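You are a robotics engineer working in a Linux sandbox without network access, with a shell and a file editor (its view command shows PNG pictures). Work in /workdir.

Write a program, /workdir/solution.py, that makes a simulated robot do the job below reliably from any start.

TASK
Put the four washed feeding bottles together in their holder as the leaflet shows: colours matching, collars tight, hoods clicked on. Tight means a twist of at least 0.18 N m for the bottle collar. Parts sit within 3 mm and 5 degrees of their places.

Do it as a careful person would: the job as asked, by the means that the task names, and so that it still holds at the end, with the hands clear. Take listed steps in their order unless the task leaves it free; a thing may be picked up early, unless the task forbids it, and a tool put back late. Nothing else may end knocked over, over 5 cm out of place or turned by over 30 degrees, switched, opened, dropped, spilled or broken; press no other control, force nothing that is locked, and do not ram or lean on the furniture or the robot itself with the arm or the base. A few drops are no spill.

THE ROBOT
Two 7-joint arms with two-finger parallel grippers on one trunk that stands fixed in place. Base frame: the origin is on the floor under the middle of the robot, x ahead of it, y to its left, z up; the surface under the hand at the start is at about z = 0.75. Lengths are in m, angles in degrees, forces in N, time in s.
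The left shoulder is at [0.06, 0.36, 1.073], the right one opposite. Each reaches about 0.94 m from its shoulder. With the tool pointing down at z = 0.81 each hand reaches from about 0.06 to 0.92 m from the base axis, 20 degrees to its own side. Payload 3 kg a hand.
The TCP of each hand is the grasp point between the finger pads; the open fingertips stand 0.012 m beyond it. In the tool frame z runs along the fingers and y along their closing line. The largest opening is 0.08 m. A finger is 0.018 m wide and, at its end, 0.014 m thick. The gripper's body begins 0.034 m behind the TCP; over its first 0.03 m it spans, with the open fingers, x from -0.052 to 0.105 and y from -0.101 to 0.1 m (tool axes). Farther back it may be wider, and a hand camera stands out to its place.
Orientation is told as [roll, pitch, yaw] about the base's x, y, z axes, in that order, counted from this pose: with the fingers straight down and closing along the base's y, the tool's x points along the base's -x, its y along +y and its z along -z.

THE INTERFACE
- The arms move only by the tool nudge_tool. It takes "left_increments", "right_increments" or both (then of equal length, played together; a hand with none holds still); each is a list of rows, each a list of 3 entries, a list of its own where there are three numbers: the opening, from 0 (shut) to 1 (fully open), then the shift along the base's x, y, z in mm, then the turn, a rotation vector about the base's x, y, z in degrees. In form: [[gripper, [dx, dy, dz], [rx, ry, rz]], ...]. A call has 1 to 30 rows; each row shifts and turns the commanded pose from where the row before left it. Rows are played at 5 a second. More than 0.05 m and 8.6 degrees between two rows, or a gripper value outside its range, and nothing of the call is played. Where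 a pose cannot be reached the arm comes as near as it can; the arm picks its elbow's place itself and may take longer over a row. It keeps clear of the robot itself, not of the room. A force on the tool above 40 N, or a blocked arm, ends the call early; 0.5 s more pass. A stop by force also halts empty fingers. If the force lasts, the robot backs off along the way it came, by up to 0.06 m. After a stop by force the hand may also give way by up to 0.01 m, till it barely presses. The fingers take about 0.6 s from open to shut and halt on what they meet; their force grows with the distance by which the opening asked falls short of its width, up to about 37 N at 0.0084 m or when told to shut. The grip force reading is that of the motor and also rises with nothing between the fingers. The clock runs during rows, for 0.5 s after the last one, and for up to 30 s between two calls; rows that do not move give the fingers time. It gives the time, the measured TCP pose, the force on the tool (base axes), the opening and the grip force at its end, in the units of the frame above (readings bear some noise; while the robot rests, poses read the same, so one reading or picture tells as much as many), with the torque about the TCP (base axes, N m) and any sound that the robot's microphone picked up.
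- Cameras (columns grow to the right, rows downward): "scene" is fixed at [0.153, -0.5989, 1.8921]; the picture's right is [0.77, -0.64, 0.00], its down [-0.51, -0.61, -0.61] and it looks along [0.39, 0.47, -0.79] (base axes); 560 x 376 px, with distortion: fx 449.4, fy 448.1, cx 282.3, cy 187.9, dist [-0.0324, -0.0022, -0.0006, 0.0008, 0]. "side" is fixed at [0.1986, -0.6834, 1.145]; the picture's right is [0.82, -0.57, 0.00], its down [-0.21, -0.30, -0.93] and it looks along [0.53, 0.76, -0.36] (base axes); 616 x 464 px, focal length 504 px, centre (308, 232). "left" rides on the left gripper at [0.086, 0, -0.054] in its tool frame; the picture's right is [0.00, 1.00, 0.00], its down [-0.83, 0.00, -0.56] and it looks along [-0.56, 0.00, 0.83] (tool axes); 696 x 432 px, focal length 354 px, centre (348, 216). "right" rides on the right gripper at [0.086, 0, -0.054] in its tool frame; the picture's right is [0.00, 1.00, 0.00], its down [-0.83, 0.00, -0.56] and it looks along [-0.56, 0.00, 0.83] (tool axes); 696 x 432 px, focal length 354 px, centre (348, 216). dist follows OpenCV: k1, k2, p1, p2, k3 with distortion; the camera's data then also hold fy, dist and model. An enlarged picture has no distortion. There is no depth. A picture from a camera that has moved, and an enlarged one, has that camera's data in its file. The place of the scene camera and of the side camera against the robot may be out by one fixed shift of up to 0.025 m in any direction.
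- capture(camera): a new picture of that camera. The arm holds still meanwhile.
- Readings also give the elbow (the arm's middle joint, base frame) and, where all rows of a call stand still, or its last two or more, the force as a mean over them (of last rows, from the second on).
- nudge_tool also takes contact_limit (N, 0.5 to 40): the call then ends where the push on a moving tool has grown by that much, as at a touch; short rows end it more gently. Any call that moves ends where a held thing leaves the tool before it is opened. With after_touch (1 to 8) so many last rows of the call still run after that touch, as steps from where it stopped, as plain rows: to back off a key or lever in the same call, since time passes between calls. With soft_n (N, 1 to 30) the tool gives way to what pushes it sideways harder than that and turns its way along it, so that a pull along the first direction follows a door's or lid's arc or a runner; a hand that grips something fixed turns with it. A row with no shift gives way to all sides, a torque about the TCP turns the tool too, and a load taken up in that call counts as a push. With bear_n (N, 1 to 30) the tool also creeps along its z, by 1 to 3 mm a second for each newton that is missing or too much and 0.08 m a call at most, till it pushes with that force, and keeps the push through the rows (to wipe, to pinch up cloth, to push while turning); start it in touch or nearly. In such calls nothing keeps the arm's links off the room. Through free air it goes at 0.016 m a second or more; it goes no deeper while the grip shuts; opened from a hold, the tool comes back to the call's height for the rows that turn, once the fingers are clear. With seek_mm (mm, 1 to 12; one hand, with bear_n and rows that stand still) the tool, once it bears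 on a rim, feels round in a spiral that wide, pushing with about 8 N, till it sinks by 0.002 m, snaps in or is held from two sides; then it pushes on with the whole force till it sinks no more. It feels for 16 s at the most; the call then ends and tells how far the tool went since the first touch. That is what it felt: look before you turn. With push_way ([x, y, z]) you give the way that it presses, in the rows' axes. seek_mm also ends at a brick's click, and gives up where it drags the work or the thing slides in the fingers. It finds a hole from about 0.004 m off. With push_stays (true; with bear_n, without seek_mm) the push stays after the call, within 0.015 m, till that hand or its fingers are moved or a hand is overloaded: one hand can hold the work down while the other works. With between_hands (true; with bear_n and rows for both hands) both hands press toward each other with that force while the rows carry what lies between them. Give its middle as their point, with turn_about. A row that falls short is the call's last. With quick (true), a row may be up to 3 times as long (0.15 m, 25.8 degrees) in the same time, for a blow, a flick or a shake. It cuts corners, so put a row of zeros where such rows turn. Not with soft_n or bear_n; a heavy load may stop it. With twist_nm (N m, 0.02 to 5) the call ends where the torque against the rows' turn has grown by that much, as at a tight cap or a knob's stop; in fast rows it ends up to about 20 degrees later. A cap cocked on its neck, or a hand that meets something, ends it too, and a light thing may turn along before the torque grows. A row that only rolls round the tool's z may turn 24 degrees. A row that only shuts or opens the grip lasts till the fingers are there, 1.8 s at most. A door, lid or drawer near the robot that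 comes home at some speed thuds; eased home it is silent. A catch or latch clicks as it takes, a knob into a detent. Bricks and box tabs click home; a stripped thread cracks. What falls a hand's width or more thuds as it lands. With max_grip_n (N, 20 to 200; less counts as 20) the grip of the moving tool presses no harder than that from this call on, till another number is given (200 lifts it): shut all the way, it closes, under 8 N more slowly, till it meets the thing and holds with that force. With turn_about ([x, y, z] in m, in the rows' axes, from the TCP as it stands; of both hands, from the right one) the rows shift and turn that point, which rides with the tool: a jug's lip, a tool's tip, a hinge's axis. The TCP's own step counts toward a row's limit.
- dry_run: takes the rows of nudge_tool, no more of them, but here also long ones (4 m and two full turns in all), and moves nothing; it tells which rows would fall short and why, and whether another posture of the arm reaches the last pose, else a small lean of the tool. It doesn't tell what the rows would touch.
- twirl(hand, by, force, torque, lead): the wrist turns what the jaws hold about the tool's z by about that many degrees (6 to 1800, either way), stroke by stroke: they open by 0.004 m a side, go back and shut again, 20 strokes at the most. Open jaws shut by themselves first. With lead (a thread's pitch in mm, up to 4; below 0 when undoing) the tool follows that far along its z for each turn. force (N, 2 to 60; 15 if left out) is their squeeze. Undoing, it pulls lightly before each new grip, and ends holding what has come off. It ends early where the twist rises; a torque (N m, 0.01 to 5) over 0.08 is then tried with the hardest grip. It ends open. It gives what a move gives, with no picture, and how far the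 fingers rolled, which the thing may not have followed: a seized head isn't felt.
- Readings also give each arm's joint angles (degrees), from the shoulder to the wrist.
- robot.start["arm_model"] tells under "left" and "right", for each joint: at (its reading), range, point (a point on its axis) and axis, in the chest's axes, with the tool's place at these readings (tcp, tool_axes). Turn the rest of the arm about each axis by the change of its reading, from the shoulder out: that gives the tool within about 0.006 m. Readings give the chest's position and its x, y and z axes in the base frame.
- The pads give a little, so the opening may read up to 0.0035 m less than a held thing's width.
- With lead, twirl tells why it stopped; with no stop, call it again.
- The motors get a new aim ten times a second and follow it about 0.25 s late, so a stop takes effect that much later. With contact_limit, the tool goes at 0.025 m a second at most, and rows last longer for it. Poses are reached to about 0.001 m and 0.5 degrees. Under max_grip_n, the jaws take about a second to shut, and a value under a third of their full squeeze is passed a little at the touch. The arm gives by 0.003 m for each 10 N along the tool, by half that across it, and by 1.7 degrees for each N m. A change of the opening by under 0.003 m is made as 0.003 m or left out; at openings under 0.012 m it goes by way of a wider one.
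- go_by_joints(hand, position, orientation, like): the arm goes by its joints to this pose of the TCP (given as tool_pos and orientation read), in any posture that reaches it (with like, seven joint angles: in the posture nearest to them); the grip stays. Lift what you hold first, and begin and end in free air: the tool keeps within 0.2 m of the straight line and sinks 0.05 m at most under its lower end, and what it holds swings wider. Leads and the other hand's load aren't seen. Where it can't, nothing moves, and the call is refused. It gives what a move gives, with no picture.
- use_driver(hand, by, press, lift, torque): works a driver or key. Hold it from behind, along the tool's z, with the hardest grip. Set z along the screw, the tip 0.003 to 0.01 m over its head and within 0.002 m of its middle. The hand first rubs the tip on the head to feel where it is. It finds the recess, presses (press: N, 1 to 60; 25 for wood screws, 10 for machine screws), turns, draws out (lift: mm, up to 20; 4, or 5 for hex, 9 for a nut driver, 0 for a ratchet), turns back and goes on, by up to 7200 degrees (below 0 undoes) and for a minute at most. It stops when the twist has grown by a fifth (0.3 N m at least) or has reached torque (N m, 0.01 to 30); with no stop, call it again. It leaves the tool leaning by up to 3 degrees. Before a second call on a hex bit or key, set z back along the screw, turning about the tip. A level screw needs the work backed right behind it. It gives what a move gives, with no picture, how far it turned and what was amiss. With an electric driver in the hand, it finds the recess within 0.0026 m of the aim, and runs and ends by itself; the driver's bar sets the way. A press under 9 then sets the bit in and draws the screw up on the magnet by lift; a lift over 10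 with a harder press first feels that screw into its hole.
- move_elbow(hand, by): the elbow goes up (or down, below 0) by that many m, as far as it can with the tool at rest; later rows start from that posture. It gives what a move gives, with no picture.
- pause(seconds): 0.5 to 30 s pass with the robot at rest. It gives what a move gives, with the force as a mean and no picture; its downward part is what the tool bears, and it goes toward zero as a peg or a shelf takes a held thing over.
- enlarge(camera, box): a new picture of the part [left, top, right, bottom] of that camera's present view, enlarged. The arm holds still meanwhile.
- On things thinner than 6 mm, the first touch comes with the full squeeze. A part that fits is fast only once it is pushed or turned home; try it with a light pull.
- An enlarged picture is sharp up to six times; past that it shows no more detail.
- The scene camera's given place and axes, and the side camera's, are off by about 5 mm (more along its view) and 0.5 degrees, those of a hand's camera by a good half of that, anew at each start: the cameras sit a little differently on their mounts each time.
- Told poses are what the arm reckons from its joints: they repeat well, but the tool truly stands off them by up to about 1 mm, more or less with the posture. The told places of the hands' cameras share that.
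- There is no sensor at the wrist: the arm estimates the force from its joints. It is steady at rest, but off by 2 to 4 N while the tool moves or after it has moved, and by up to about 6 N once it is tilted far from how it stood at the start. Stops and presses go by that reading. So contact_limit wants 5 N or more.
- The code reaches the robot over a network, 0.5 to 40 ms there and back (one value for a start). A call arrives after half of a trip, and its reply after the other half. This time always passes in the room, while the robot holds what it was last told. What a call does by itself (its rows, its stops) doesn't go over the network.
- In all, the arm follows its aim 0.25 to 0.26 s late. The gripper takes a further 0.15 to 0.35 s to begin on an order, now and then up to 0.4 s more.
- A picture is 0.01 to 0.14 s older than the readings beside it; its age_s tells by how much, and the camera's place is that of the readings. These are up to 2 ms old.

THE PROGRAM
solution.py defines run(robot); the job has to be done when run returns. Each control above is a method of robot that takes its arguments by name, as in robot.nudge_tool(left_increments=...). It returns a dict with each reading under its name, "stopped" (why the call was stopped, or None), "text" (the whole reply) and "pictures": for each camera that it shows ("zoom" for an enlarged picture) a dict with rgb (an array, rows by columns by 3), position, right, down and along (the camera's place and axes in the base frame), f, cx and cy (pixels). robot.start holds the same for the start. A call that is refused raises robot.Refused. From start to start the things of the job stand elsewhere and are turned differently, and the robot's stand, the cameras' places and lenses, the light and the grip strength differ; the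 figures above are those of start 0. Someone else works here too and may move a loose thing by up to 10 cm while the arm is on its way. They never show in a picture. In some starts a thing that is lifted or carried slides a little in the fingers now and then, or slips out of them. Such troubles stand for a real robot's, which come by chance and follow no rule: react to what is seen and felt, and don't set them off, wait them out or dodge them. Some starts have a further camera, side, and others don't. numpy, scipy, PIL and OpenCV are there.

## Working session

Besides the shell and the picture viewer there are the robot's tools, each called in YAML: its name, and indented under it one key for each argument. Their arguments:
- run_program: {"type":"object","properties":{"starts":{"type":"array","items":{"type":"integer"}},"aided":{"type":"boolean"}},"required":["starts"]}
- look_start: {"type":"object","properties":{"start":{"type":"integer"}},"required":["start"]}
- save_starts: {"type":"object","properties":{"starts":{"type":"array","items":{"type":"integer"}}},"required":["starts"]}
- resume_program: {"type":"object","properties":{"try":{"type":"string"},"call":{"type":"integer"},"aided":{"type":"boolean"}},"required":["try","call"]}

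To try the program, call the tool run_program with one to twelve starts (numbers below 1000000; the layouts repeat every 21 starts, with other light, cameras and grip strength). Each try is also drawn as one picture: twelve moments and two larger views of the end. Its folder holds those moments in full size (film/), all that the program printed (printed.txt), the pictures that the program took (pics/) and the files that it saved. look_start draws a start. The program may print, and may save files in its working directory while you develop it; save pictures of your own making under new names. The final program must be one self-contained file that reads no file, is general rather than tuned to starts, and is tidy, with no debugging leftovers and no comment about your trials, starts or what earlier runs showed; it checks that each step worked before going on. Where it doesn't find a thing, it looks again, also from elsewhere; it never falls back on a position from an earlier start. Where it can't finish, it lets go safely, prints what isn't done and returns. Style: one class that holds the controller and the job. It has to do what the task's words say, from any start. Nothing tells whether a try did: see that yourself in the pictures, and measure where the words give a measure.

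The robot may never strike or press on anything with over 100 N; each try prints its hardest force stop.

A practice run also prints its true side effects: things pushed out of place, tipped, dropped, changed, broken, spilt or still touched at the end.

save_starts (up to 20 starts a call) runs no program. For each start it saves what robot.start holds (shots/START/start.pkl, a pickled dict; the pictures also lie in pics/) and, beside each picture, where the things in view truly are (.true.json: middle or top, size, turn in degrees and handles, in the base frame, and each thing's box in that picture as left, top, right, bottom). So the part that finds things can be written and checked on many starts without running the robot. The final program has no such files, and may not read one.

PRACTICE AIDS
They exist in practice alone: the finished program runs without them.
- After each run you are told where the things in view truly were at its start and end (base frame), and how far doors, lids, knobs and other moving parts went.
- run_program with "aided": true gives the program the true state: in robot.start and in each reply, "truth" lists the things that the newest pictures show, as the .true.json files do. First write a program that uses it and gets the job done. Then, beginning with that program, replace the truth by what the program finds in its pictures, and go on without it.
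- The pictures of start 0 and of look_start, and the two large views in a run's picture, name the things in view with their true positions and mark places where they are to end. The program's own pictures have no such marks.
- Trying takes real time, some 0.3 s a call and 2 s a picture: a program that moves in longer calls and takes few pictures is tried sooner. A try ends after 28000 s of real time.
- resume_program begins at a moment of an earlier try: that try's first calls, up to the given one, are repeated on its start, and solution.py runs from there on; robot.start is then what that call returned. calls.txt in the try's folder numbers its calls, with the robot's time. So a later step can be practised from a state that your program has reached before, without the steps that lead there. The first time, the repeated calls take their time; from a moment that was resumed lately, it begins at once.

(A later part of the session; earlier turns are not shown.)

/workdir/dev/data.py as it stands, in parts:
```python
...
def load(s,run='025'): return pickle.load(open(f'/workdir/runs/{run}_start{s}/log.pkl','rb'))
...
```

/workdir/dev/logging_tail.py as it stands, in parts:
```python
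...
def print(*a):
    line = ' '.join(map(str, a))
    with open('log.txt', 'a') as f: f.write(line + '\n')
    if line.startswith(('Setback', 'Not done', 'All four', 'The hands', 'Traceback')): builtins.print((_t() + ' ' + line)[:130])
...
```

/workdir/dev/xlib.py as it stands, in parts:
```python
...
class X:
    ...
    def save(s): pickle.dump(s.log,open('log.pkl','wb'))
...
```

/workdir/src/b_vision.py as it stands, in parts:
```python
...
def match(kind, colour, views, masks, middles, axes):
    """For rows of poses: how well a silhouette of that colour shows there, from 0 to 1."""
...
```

```bash
cd /workdir; sed -n '880,980p' runs/046_start411/calls.txt | tr '\n' ';'; echo; ls runs/046_start411/pics | grep png | tail -130 | tr '\n' ' '
```

```text
880 1579.5 s nudge_tool;881 1580.4 s nudge_tool;882 1581.1 s nudge_tool;883 1581.1 s capture;884 1583.7 s nudge_tool;885 1584.6 s nudge_tool;886 1588.3 s nudge_tool;887 1589.8 s nudge_tool;888 1592.3 s nudge_tool;889 1594.4 s nudge_tool;890 1595.7 s nudge_tool;891 1597.2 s nudge_tool;892 1598.7 s nudge_tool;893 1599.4 s nudge_tool;894 1599.5 s capture;895 1602.1 s dry_run;896 1605.3 s nudge_tool;897 1606.2 s nudge_tool;898 1606.9 s nudge_tool;899 1606.9 s capture;900 1608.0 s nudge_tool;901 1610.3 s nudge_tool;902 1611.2 s nudge_tool;903 1614.1 s nudge_tool;904 1615.4 s nudge_tool;905 1616.9 s nudge_tool;906 1617.6 s nudge_tool;907 1617.6 s capture;908 1617.8 s dry_run;909 1622.3 s nudge_tool;910 1623.2 s nudge_tool;911 1623.9 s nudge_tool;912 1623.9 s capture;913 1626.4 s nudge_tool;914 1627.3 s nudge_tool;915 1631.0 s nudge_tool;916 1632.3 s nudge_tool;917 1634.8 s nudge_tool;918 1636.9 s nudge_tool;919 1638.2 s nudge_tool;920 1639.7 s nudge_tool;921 1641.2 s nudge_tool;922 1641.9 s nudge_tool;923 1641.9 s capture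;924 1644.0 s dry_run;925 1648.4 s nudge_tool;926 1649.3 s nudge_tool;927 1650.0 s nudge_tool;928 1650.0 s capture;929 1651.1 s nudge_tool;930 1653.4 s nudge_tool;931 1654.3 s nudge_tool;932 1657.0 s nudge_tool;933 1658.5 s nudge_tool;934 1660.0 s nudge_tool;935 1660.7 s nudge_tool;936 1660.7 s capture;937 1661.0 s dry_run;938 1664.2 s nudge_tool;939 1664.9 s nudge_tool;940 1664.9 s capture;941 1668.9 s nudge_tool;942 1669.8 s nudge_tool;943 1672.5 s nudge_tool;944 1673.2 s nudge_tool;945 1673.2 s capture;946 1675.0 s nudge_tool;947 1675.7 s nudge_tool;948 1675.7 s capture;949 1678.8 s nudge_tool;950 1679.5 s nudge_tool;951 1679.5 s capture;952 1682.6 s nudge_tool;953 1683.3 s nudge_tool;954 1683.3 s capture;955 1685.5 s nudge_tool;956 1686.2 s nudge_tool;957 1686.2 s capture;958 1691.9 s nudge_tool;959 1693.2 s go_by_joints;960 1694.1 s nudge_tool;961 1696.2 s nudge_tool;962 1696.9 s nudge_tool;963 1696.9 s capture;964 1698.4 s nudge_tool;965 1699.1 s nudge_tool;966 1699.1 s capture;967 1702.3 s nudge_tool;968 1703.0 s nudge_tool;969 1703.0 s capture;970 1706.2 s nudge_tool;971 1706.9 s nudge_tool;972 1707.0 s capture;973 1709.5 s nudge_tool;974 1710.2 s nudge_tool;975 1710.2 s capture;976 1732.9 s nudge_tool;977 1734.0 s go_by_joints;978 1734.9 s nudge_tool;979 1737.2 s nudge_tool;980 1737.9 s nudge_tool;
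1254_left.png 1260_left.png 1263_left.png 1266_left.png 1269_left.png 1272_left.png 1278_right.png 127_left.png 1281_right.png 1284_right.png 1287_right.png 1290_right.png 1297_left.png 1300_left.png 1303_left.png 1306_left.png 1309_left.png 1315_right.png 1318_right.png 1321_right.png 1324_right.png 1327_right.png 132_left.png 1333_right.png 1336_right.png 1339_right.png 1342_right.png 1345_right.png 1351_left.png 1354_left.png 1358_left.png 1361_left.png 1364_left.png 1371_left.png 1379_left.png 141_left.png 147_left.png 156_left.png 161_left.png 170_left.png 178_left.png 189_left.png 197_left.png 205_left.png 213_left.png 224_left.png 231_left.png 240_left.png 248_left.png 259_left.png 266_left.png 275_left.png 281_left.png 296_left.png 301_left.png 314_left.png 324_left.png 331_left.png 337_left.png 346_left.png 354_right.png 362_right.png 367_right.png 378_right.png 383_right.png 391_right.png 396_right.png 407_right.png 412_right.png 420_right.png 426_right.png 436_right.png 442_left.png 451_left.png 456_left.png 466_left.png 473_right.png 481_right.png 486_right.png 494_right.png 500_left.png 537_right.png 546_right.png 551_right.png 559_right.png 564_right.png 608_right.png 616_right.png 622_right.png 631_right.png 637_left.png 674_right.png 683_right.png 688_right.png 696_right.png 702_left.png 738_right.png 747_left.png 766_right.png 774_left.png 794_right.png 802_left.png 822_right.png 830_left.png 854_right.png 861_right.png 864_right.png 867_right.png 870_right.png 873_right.png 879_left.png 882_left.png 885_left.png 888_left.png 891_left.png 899_right.png 907_right.png 912_right.png 923_right.png 928_right.png 936_right.png 941_right.png 953_right.png 958_right.png 966_right.png 971_right.png 982_right.png 987_right.png 995_right.png 999_right.png 
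```

```bash
cd /workdir; cat > dev/mont.py <<'E'
import sys,glob,re
from PIL import Image, ImageDraw
d,a,b=sys.argv[1],int(sys.argv[2]),int(sys.argv[3])
fs=sorted((int(re.match(r'(\d+)',f.split('/')[-1]).group(1)),f) for f in glob.glob(f'runs/{d}/pics/*.png'))
fs=[(n,f) for n,f in fs if a<=n<=b]
cols=int(sys.argv[4]) if len(sys.argv)>4 else 3
W,H=(696,432) if cols<=2 else (520,323)
im=Image.new('RGB',(W*cols,H*((len(fs)+cols-1)//cols)))
for k,(n,f) in enumerate(fs):
    t=Image.open(f).convert('RGB').resize((W,H)); ImageDraw.Draw(t).text((4,4),f.split('/')[-1],fill=(255,0,0)); im.paste(t,(W*(k%cols),H*(k//cols)))
im.save('dev/mont.png')
print([f for n,f in fs])
E
python3 dev/mont.py 046_start411 966 1012
```

```text
['runs/046_start411/pics/966_right.png', 'runs/046_start411/pics/971_right.png', 'runs/046_start411/pics/982_right.png', 'runs/046_start411/pics/987_right.png', 'runs/046_start411/pics/995_right.png', 'runs/046_start411/pics/999_right.png', 'runs/046_start411/pics/1004_right.png', 'runs/046_start411/pics/1007_right.png', 'runs/046_start411/pics/1011_right.png']
```

View /workdir/dev/mont.png

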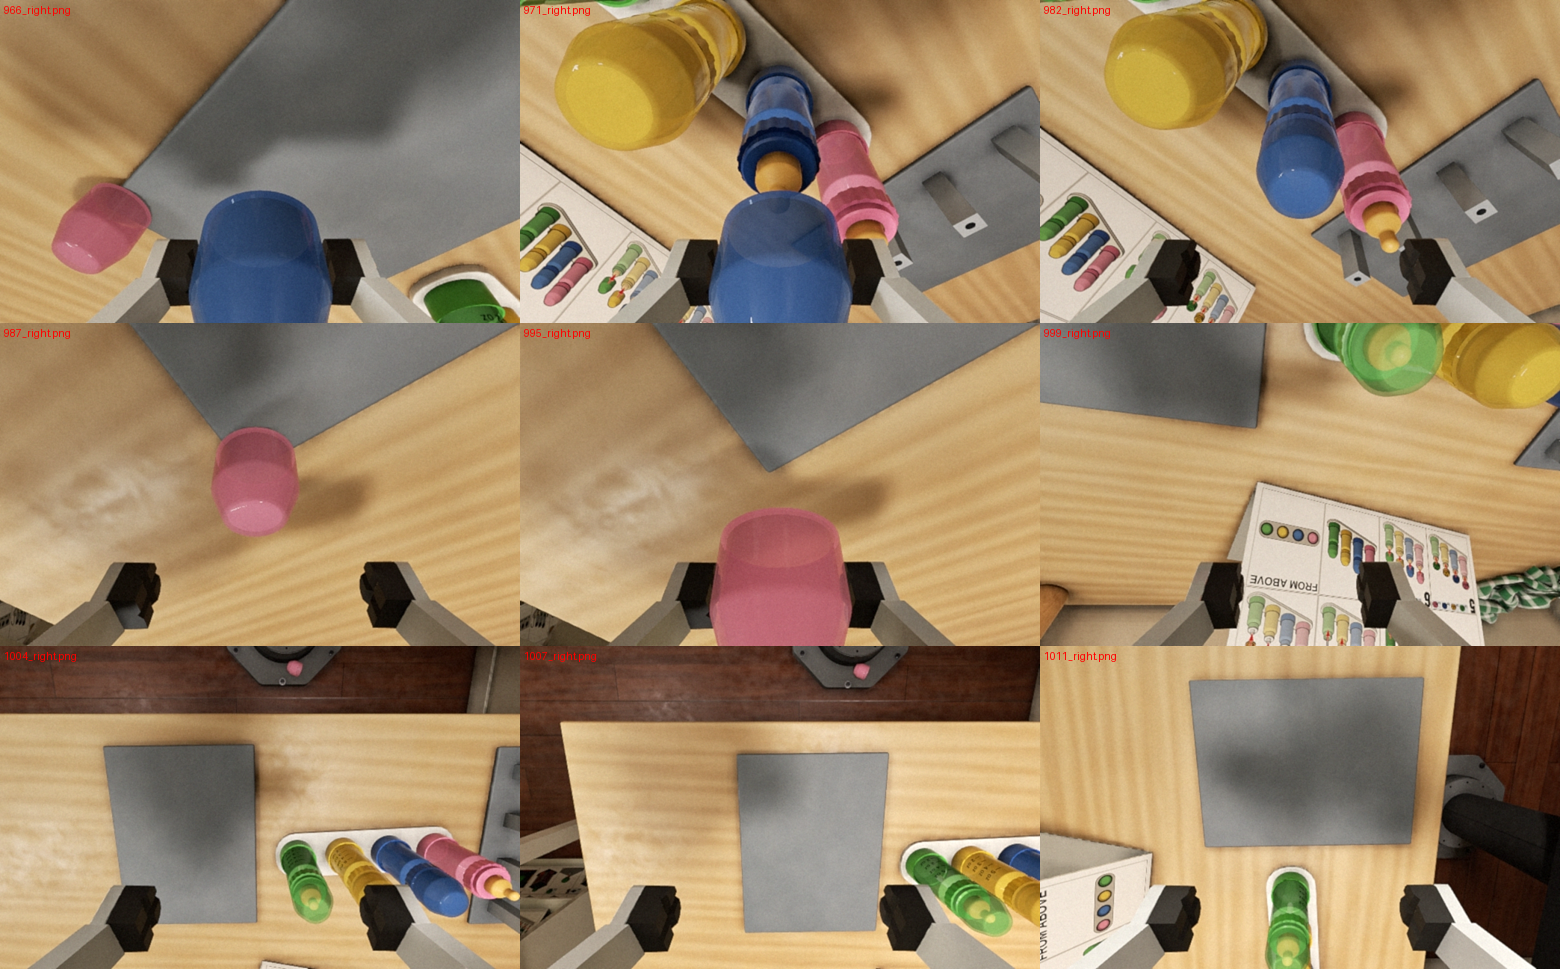

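```bash
cd /workdir; grep -H "is not in the" runs/0[34]*/printed.txt | sed 's/printed.txt//' | cut -c1-140; for n in 399 404 408 403; do echo == $n; cat runs/046_start$n/printed.txt; done
```

```text
runs/034_start275/:[395 t646] Setback: the teat is not in the left hand
runs/034_start278/:[1111 t1969] Setback: the hood is not in the right hand
runs/034_start282/:[441 t804] Setback: the teat is not in the right hand
runs/035_start295/:[75 t139] Setback: the bottle is not in the left hand
runs/035_start298/:[380 t594] Setback: the teat is not in the right hand
runs/035_start302/:[123 t208] Setback: the bottle is not in the left hand
runs/037_start326/:[363 t569] Setback: the teat is not in the right hand
runs/037_start326/:[445 t705] Setback: the teat is not in the right hand
runs/037_start326/:[526 t839] Setback: the teat is not in the right hand
runs/037_start333/:[58 t109] Setback: the bottle is not in the left hand
runs/037_start335/:[227 t384] Setback: the tube is not in the left hand
runs/038_start109/:[234 t455] Setback: the tube is not in the left hand
runs/038_start12/:[107 t216] Setback: the tube is not in the left hand
runs/038_start12/:[157 t322] Setback: the tube is not in the left hand
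runs/039_start12/:[93 t176] Setback: the tube is not in the left hand
runs/039_start9/:[130 t292] Setback: the tube is not in the left hand
runs/040_start336/:[148 t246] Setback: the bottle is not in the left hand
runs/040_start351/:[293 t559] Setback: the tube is not in the right hand
runs/040_start356/:[380 t705] Setback: the teat is not in the left hand
runs/042_start360/:[314 t551] Setback: the teat is not in the right hand
runs/042_start360/:[367 t650] Setback: the teat is not in the right hand
runs/042_start362/:[748 t1364] Setback: the teat is not in the left hand
runs/042_start366/:[412 t744] Setback: the teat is not in the right hand
runs/042_start376/:[377 t625] Setback: the teat is not in the right hand
runs/045_start388/:[132 t218] Setback: the bottle is not in the left hand
runs/046_start403/:Setback: the bottle is not in the left hand
runs/046_start404/:Setback: the hood is not in the right hand
runs/046_start411/:Setback: the hood is not in the right hand
runs/046_start411/:Setback: the hood is not in the left hand
== 399
Setback: the white tube is not where it was
Setback: the blue collar is not where it was
Setback: the hood does not sit right on the blue place
Setback: the hood does not sit right on the blue place
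All four bottles are put together.
== 404
Setback: the teat does not go onto the green place
Setback: the hood is not in the right hand
Setback: the pink hood is not where it was
Setback: the hood does not sit right on the pink place
All four bottles are put together.
== 408
Setback: the left hand missed the blue ring
Setback: the left hand missed the white tube
Setback: the right hand has no room at the amber teat
All four bottles are put together.
== 403
Setback: the bottle is not in the left hand
All four bottles are put together.
```

View /workdir/runs/046_start399/film.png

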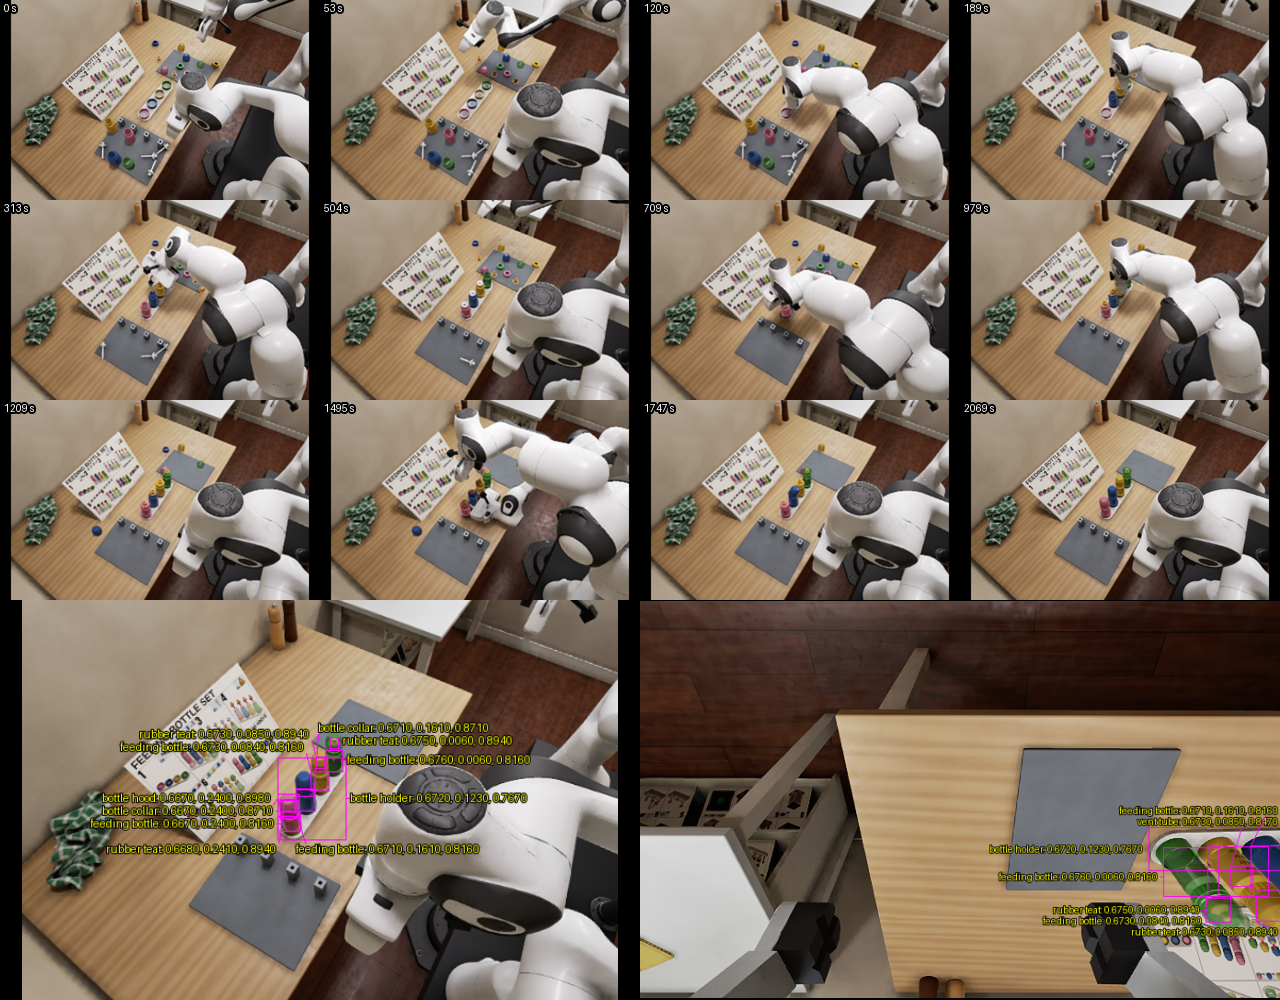

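View /workdir/runs/046_start404/film.png

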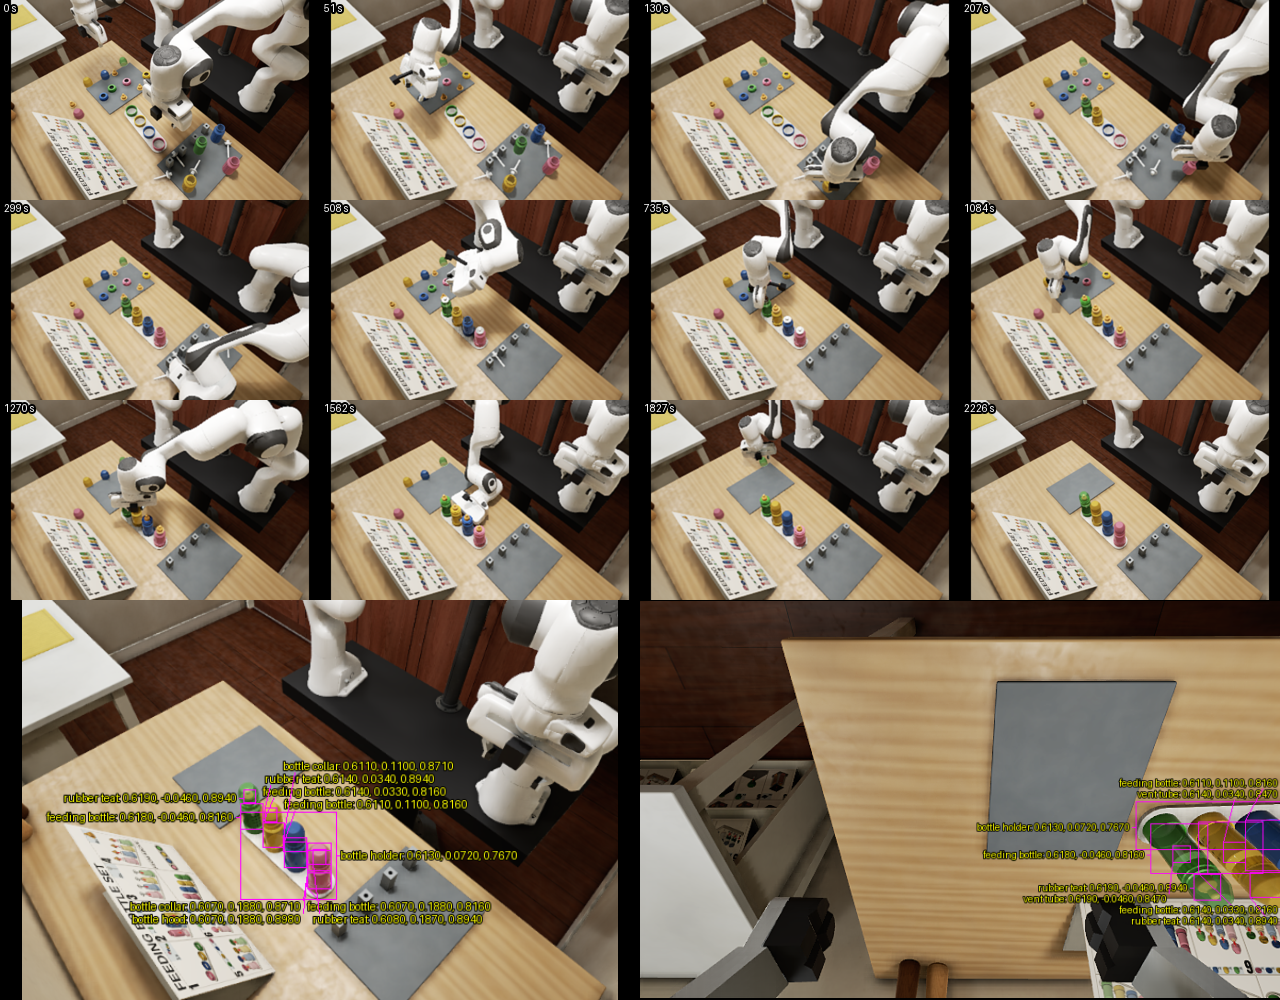

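```bash
cd /workdir; ls runs/046_start399/pics | grep png | sort -n | tail -75 | tr '\n' ' '; echo; ls runs/046_start404/pics | grep png | sort -n | tail -75 | tr '\n' ' '; echo; sed -n 1,60p src/c_planning.py
```

```text
634_left.png 642_left.png 647_left.png 656_left.png 660_left.png 708_left.png 716_left.png 723_left.png 737_right.png 745_left.png 748_left.png 751_left.png 754_left.png 757_left.png 763_right.png 766_right.png 769_right.png 772_right.png 775_right.png 781_right.png 789_right.png 794_right.png 802_right.png 807_left.png 843_right.png 851_left.png 871_right.png 879_left.png 899_right.png 907_left.png 926_right.png 935_left.png 958_right.png 966_right.png 971_right.png 983_right.png 989_left.png 998_left.png 1003_left.png 1016_left.png 1021_right.png 1024_right.png 1027_right.png 1030_right.png 1033_right.png 1040_left.png 1043_left.png 1046_left.png 1049_left.png 1052_left.png 1058_left.png 1063_left.png 1078_left.png 1084_left.png 1087_left.png 1091_left.png 1094_left.png 1097_left.png 1103_right.png 1106_right.png 1109_right.png 1112_right.png 1115_right.png 1122_left.png 1130_left.png 1135_left.png 1150_left.png 1157_right.png 1165_right.png 1170_right.png 1181_right.png 1188_right.png 1196_right.png 1203_right.png 1215_right.png 
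698_left.png 744_right.png 752_right.png 757_right.png 765_right.png 770_left.png 816_right.png 824_right.png 829_right.png 837_right.png 842_left.png 887_right.png 895_left.png 914_right.png 923_left.png 943_right.png 951_left.png 973_right.png 981_left.png 1004_right.png 1013_right.png 1018_right.png 1029_right.png 1034_right.png 1042_right.png 1047_right.png 1058_right.png 1063_right.png 1072_right.png 1077_right.png 1088_right.png 1093_right.png 1101_right.png 1105_right.png 1110_right.png 1113_right.png 1116_right.png 1119_right.png 1122_right.png 1128_left.png 1131_left.png 1134_left.png 1137_left.png 1141_left.png 1150_right.png 1158_right.png 1163_right.png 1168_right.png 1182_left.png 1189_right.png 1193_right.png 1196_right.png 1199_right.png 1202_right.png 1208_left.png 1211_left.png 1214_left.png 1217_left.png 1220_left.png 1227_left.png 1235_left.png 1242_left.png 1253_left.png 1260_right.png 1263_right.png 1266_right.png 1269_right.png 1272_right.png 1278_left.png 1281_left.png 1284_left.png 1287_left.png 1290_left.png 1295_left.png 1310_left.png 
# ---- grips, and room for the hands

STEPS = ('bottle', 'tube', 'teat', 'collar', 'hood')
SEATS = {'bottle': 0, 'tube': .046, 'teat': .115, 'collar': .101, 'hood': .1145}     # heights above the ring's foot
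THREAD = .0055                              # how far a collar goes down its thread
FLANGE = .067                               # height of a vent tube's flange, on which it pivots when it lies
PARK = np.array([.35, .39, 1.15])           # where the left hand waits, the right one opposite
HOVER = .07                                 # height over a grip from which the hand looks at it
COLLAR_GRIP = .1215                         # TCP height above the ring's foot at which the palm clears the teat
SIDE_POSTURE = np.radians([8, 40, 1, 109, -139, 66, -16])       # of an arm that holds a bottle from the side


def make_grip(low, first, last, width, ask, spare=12):
    """A way to take a part, in mm: how low on its axis the pads may go, the stretch that they bear on, the width
    there, the opening to ask for, and how much wider the fingers open on their way."""
    return Record(low=low * MM, stretch=np.arange(first, last) * MM, width=width * MM, ask=ask * MM, clear=(width + spare) * MM)


KNOB, STEM = make_grip(71, 69, 81, 15, 0), make_grip(28, 0, 60, 8, 0)
GRIPS = {'ring': [make_grip(5, 0, 24, 58.6, 0)],
         'bottle': [make_grip(low, 10, 87, 50, 0) for low in (74, 24)],
         'tube': [KNOB, STEM],
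         'teat': [make_grip(4.6, 3, 17, 25, 15.5)],
         'collar': [make_grip(2.5, 0, 13, 49.2, 0)],
         'hood': [make_grip(8, 0, 27, 48.6, 46.5)]}


def fits(grip, opening):
    """Whether the fingers may have the part at this opening. A soft part may be squashed."""
    return (-np.inf if grip.ask else -5.5 * MM) < opening - grip.width < 5.5 * MM


def make_hold(kind, grip, slant):
    """A way in which a part may sit between the pads: its base point and axis in the tool frame."""
    a = np.array([np.sin(np.radians(slant)), 0, -np.cos(np.radians(slant))])
    return Record(kind=kind, grip=grip, a=a, p=-a * (grip.low + MM * (12 * abs(a[2]) + 9 * abs(a[0]))), risk=0)


def makeshift_holds(kind):
    """Holds that serve only to move a part to where it can be taken better: grip, base point, axis and risk."""
    if kind in ('collar', 'hood'):          # by the pads' corners, for a part at arm's length
        for slant in -45, 45:
            hold = make_hold(kind, GRIPS[kind][0], slant)
            yield hold.grip, hold.p + 6.5 * MM * unit(UP - hold.a[2] * hold.a), hold.a, 2
    if kind == 'tube':                      # by its stem or the faces of its flange; the closing pads swing it into line
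        for low, skew in product((0, 22, 38), np.radians([0, 12, -12, 24, -24])):
            grip = make_grip(low, 0, 60, 8, 0, 12 + 2 * abs(np.sin(skew)) * (FLANGE / MM - low))
            for hold in [make_hold(kind, grip, slant) for slant in np.r_[-113:-59:9, 59:114:9]]:
                a = turn(skew * UP) @ hold.a
                yield grip, hold.p + FLANGE * (hold.a - a), a, 2
        for skew in np.radians([0, 20, -20]):
            grip = make_grip(60, 60, 70, 9, 0, 9 + 12 * abs(skew))
            for lean, side in product(np.radians([0, 6]), (1, -1)):
                a = heading(side * np.pi / 2 + skew) * np.cos(lean) - UP * np.sin(lean)
                yield grip, .0195 * UP - a * grip.stretch.mean(), a, 4 + 20 * lean + 4 * abs(skew)


HOLDS = {kind: [make_hold(kind, grip, slant) for grip in grips for slant in range(-135, 136, 15)]
         + [Record(kind=kind, grip=grip, p=p, a=a, risk=risk) for grip, p, a, risk in makeshift_holds(kind)]
         for kind, grips in GRIPS.items()}
```

```bash
cd /workdir; python3 dev/mont.py 046_start399 989 1016 >/dev/null; cp dev/mont.png dev/m1.png; python3 dev/mont.py 046_start399 1052 1084 > /dev/null; cp dev/mont.png dev/m2.png; python3 dev/mont.py 046_start399 1120 1150 > /dev/null; cp dev/mont.png dev/m3.png; python3 -c "
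from PIL import Image
ims=[Image.open(f'dev/m{k}.png') for k in (1,2,3)]
im=Image.new('RGB',(ims[0].width,sum(i.height for i in ims)));y=0
for i in ims: im.paste(i,(0,y)); y+=i.height
im.save('dev/mont.png')"
```

```text
(no output)
```

View /workdir/dev/mont.png

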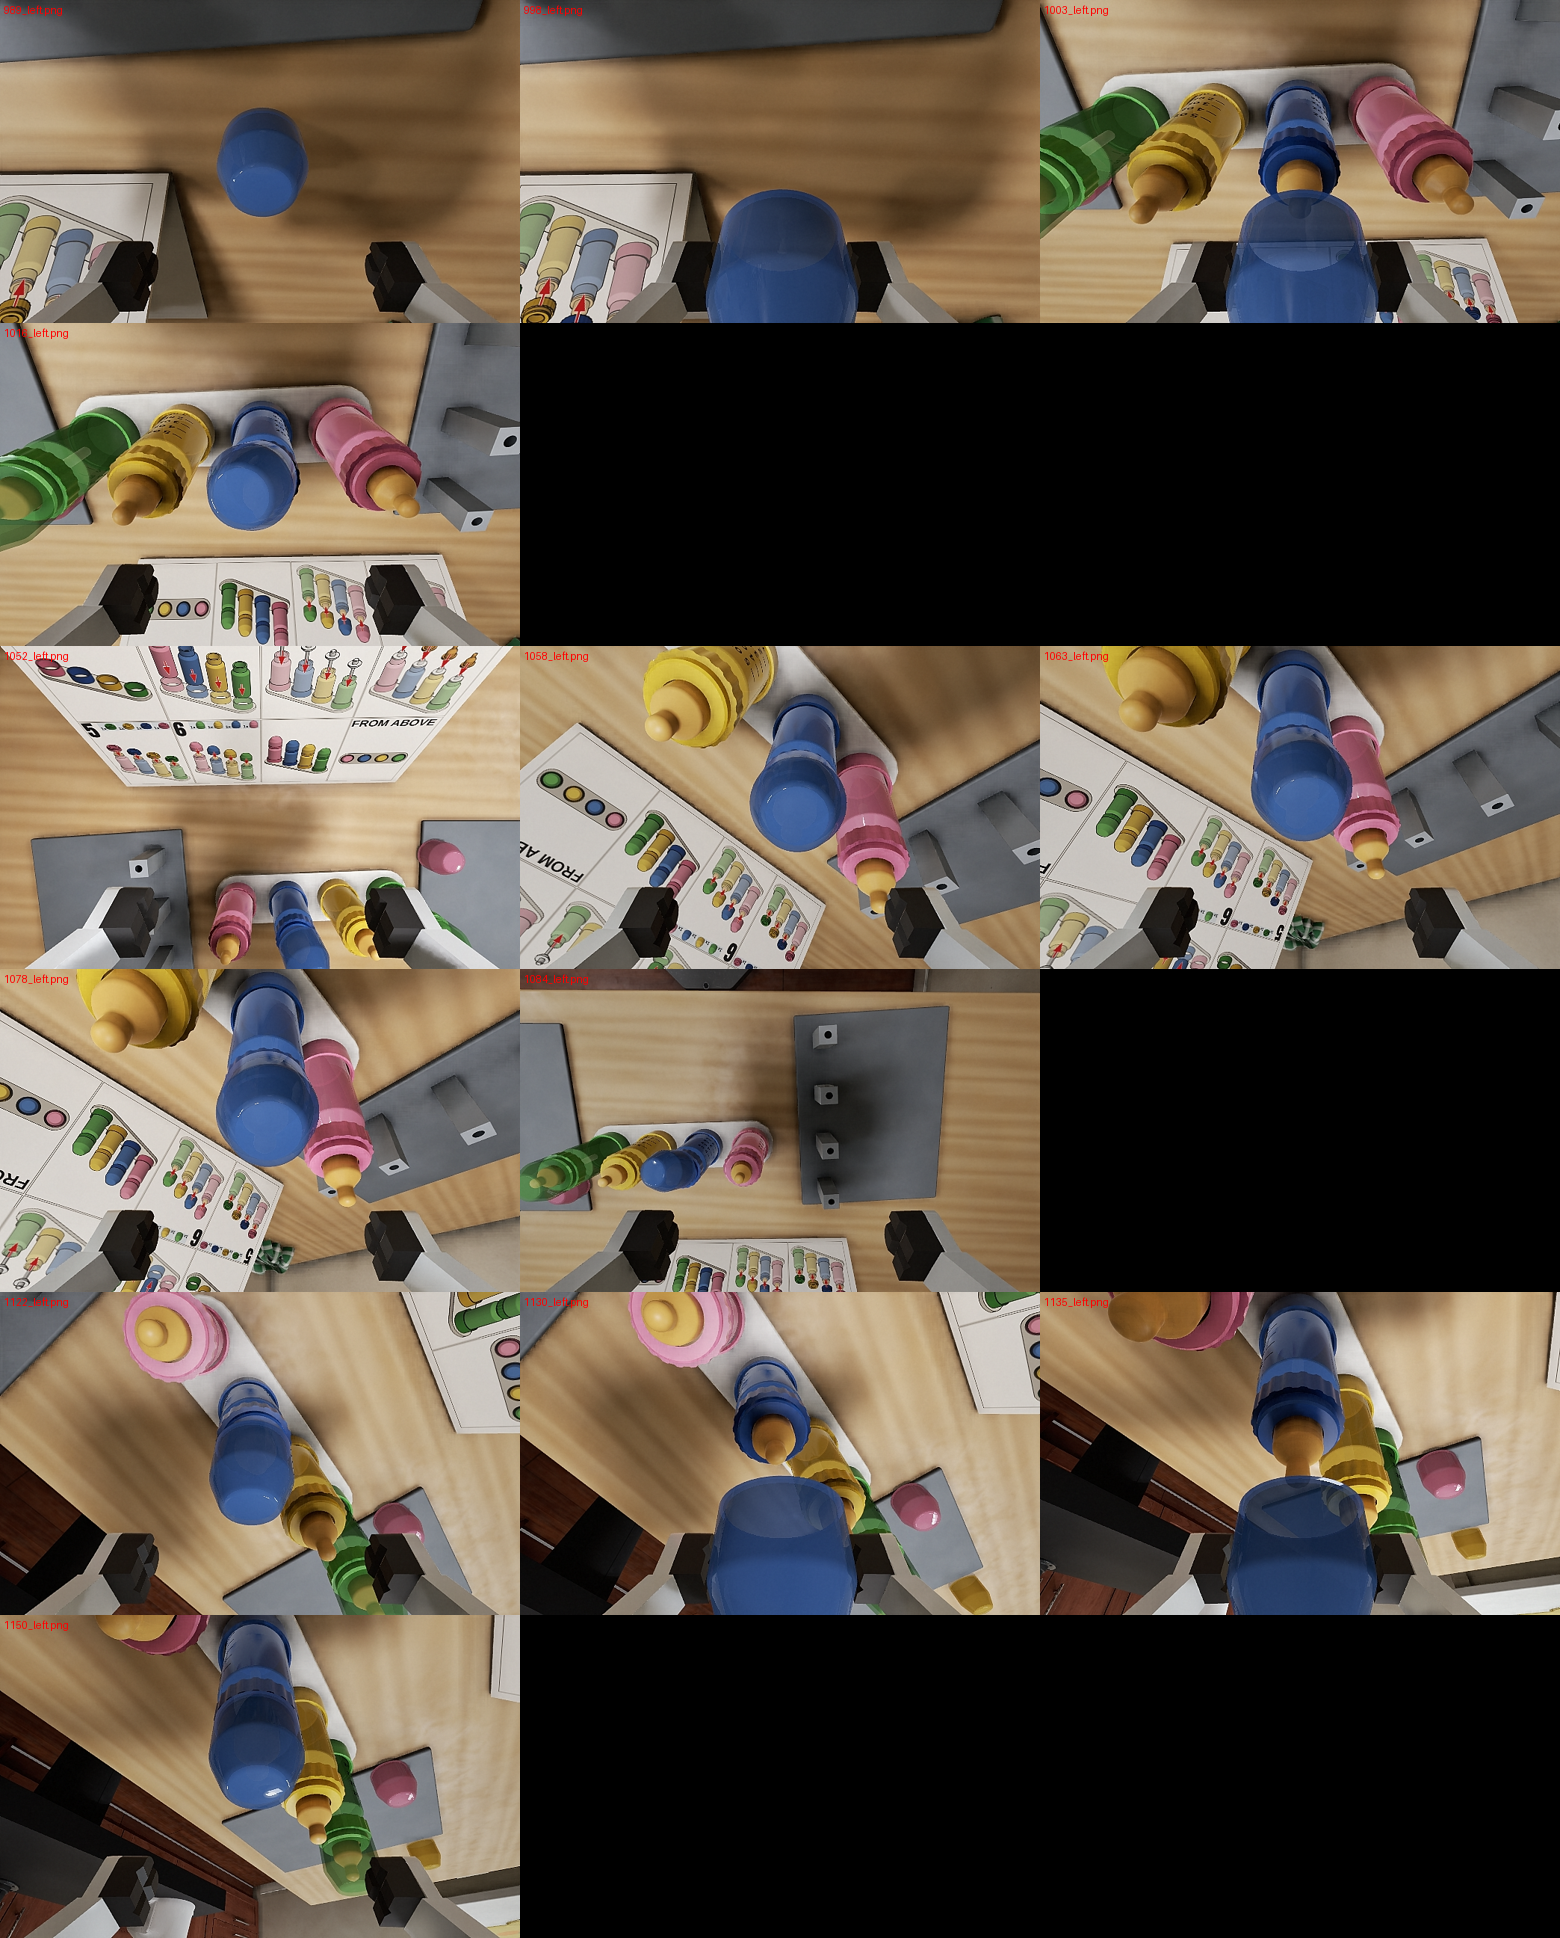

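```bash
cd /workdir; python3 - <<'E'
import json
for d,ns in (('046_start411',(987,995,999)),('046_start404',(1093,1101,1105))):
    for n in ns:
        j=json.load(open(f'runs/{d}/pics/{n}_right.json')); print(d,n,{k:j[k] for k in ('position','along','right') if k in j})
E
python3 dev/mont.py 046_start404 1093 1168 4 >/dev/null; grep -n -i "hood" runs/045_start388/printed.txt | head -40 | cut -c1-220; ls runs/045_start388; ls dev | head -100 | tr '\n' ' '
```

```text
046_start411 987 {'position': [0.7176, -0.292, 0.8982], 'along': [0.5051, -0.2774, -0.8173], 'right': [0.5196, 0.8538, 0.0314]}
046_start411 995 {'position': [0.7179, -0.293, 0.8999], 'along': [0.4981, -0.2737, -0.8228], 'right': [0.5196, 0.8538, 0.0305]}
046_start411 999 {'position': [0.6369, -0.1081, 1.0529], 'along': [0.6058, 0.1915, -0.7722], 'right': [-0.1934, 0.977, 0.0905]}
046_start404 1093 {'position': [0.7727, -0.2839, 0.8934], 'along': [0.2826, 0.4888, -0.8254], 'right': [-0.8648, 0.5021, 0.0013]}
046_start404 1101 {'position': [0.7724, -0.284, 0.8952], 'along': [0.2776, 0.474, -0.8357], 'right': [-0.8653, 0.5012, -0.0031]}
046_start404 1105 {'position': [0.7721, -0.2845, 1.0549], 'along': [0.277, 0.4742, -0.8357], 'right': [-0.8655, 0.501, -0.0026]}
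calls.txt
film
film.png
floor_0039.pkl
floor_0169.pkl
log.txt
pics
printed.txt
solution.py
state_0039.pkl
state_0067.pkl
state_0093.pkl
state_0119.pkl
state_0132.pkl
state_0169.pkl
state_0199.pkl
state_0231.pkl
state_0263.pkl
state_0286.pkl
state_0318.pkl
state_0341.pkl
state_0375.pkl
state_0405.pkl
state_0433.pkl
state_0461.pkl
state_0490.pkl
state_0517.pkl
state_0550.pkl
state_0576.pkl
state_0619.pkl
state_0647.pkl
state_0681.pkl
state_0709.pkl
state_0744.pkl
state_0774.pkl
state_0802.pkl
state_0831.pkl
state_0874.pkl
state_0905.pkl
state_0934.pkl
state_0963.pkl
state_0993.pkl
trace.txt
v_0005.jpg
v_0009.jpg
v_0012.jpg
v_0015.jpg
v_0018.jpg
v_0021.jpg
v_0027.jpg
v_0030.jpg
v_0033.jpg
v_0036.jpg
v_0039.jpg
v_0046.jpg
v_0054.jpg
v_0059.jpg
v_0067.jpg
v_0072.jpg
v_0080.jpg
v_0085.jpg
v_0093.jpg
v_0098.jpg
v_0106.jpg
v_0111.jpg
v_0119.jpg
v_0124.jpg
v_0132.jpg
v_0139.jpg
v_0142.jpg
v_0145.jpg
v_0148.jpg
v_0151.jpg
v_0157.jpg
v_0160.jpg
v_0163.jpg
v_0166.jpg
v_0169.jpg
v_0176.jpg
v_0184.jpg
v_0191.jpg
v_0199.jpg
v_0206.jpg
v_0216.jpg
v_0223.jpg
v_0231.jpg
v_0238.jpg
v_0248.jpg
v_0255.jpg
v_0263.jpg
v_0268.jpg
v_0276.jpg
v_0281.jpg
v_0293.jpg
v_0303.jpg
v_0310.jpg
v_0318.jpg
v_0323.jpg
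v_0331.jpg
v_0336.jpg
v_0350.jpg
v_0360.jpg
v_0367.jpg
v_0375.jpg
v_0382.jpg
v_0390.jpg
v_0395.jpg
v_0405.jpg
v_0410.jpg
v_0418.jpg
v_0423.jpg
v_0433.jpg
v_0438.jpg
v_0446.jpg
v_0451.jpg
v_0461.jpg
v_0467.jpg
v_0475.jpg
v_0480.jpg
v_0490.jpg
v_0496.jpg
v_0504.jpg
v_0509.jpg
v_0517.jpg
v_0521.jpg
v_0555.jpg
v_0563.jpg
v_0568.jpg
v_0576.jpg
v_0582.jpg
v_0626.jpg
v_0634.jpg
v_0639.jpg
v_0647.jpg
v_0652.jpg
v_0688.jpg
v_0696.jpg
v_0701.jpg
v_0709.jpg
v_0715.jpg
v_0750.jpg
v_0758.jpg
v_0777.jpg
v_0785.jpg
v_0805.jpg
v_0813.jpg
v_0834.jpg
v_0842.jpg
v_0881.jpg
v_0889.jpg
v_0894.jpg
v_0905.jpg
v_0910.jpg
v_0918.jpg
v_0923.jpg
v_0934.jpg
v_0939.jpg
v_0947.jpg
v_0952.jpg
v_0963.jpg
v_0968.jpg
v_0976.jpg
v_0981.jpg
v_0992.jpg
views.pkl
SURVEY_ONLY.off _t.py cal0.py data.py e1.py e10.py e11.py e12.py e13.py e14.py e15.py e16.py e17.py e18.py e2.py e3.py e4.py e5.py e6.py e7.py e8.py e9.py ed.py hard.py hard2.py hard3.py kin.py logging_tail.py m1.png m2.png m3.png measure.py mont.png mont.py montage.py rp.py scn.py sh.py sh.sh sheet.py sim.py solution_clean_v1.py solution_clean_v2.py sv sv.py svall.py t.py t6.py teat_trials.off teatset.py top.py truth.py tubeset.py vcore.py vs.py vt.py xlib.py xvis.py 
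```

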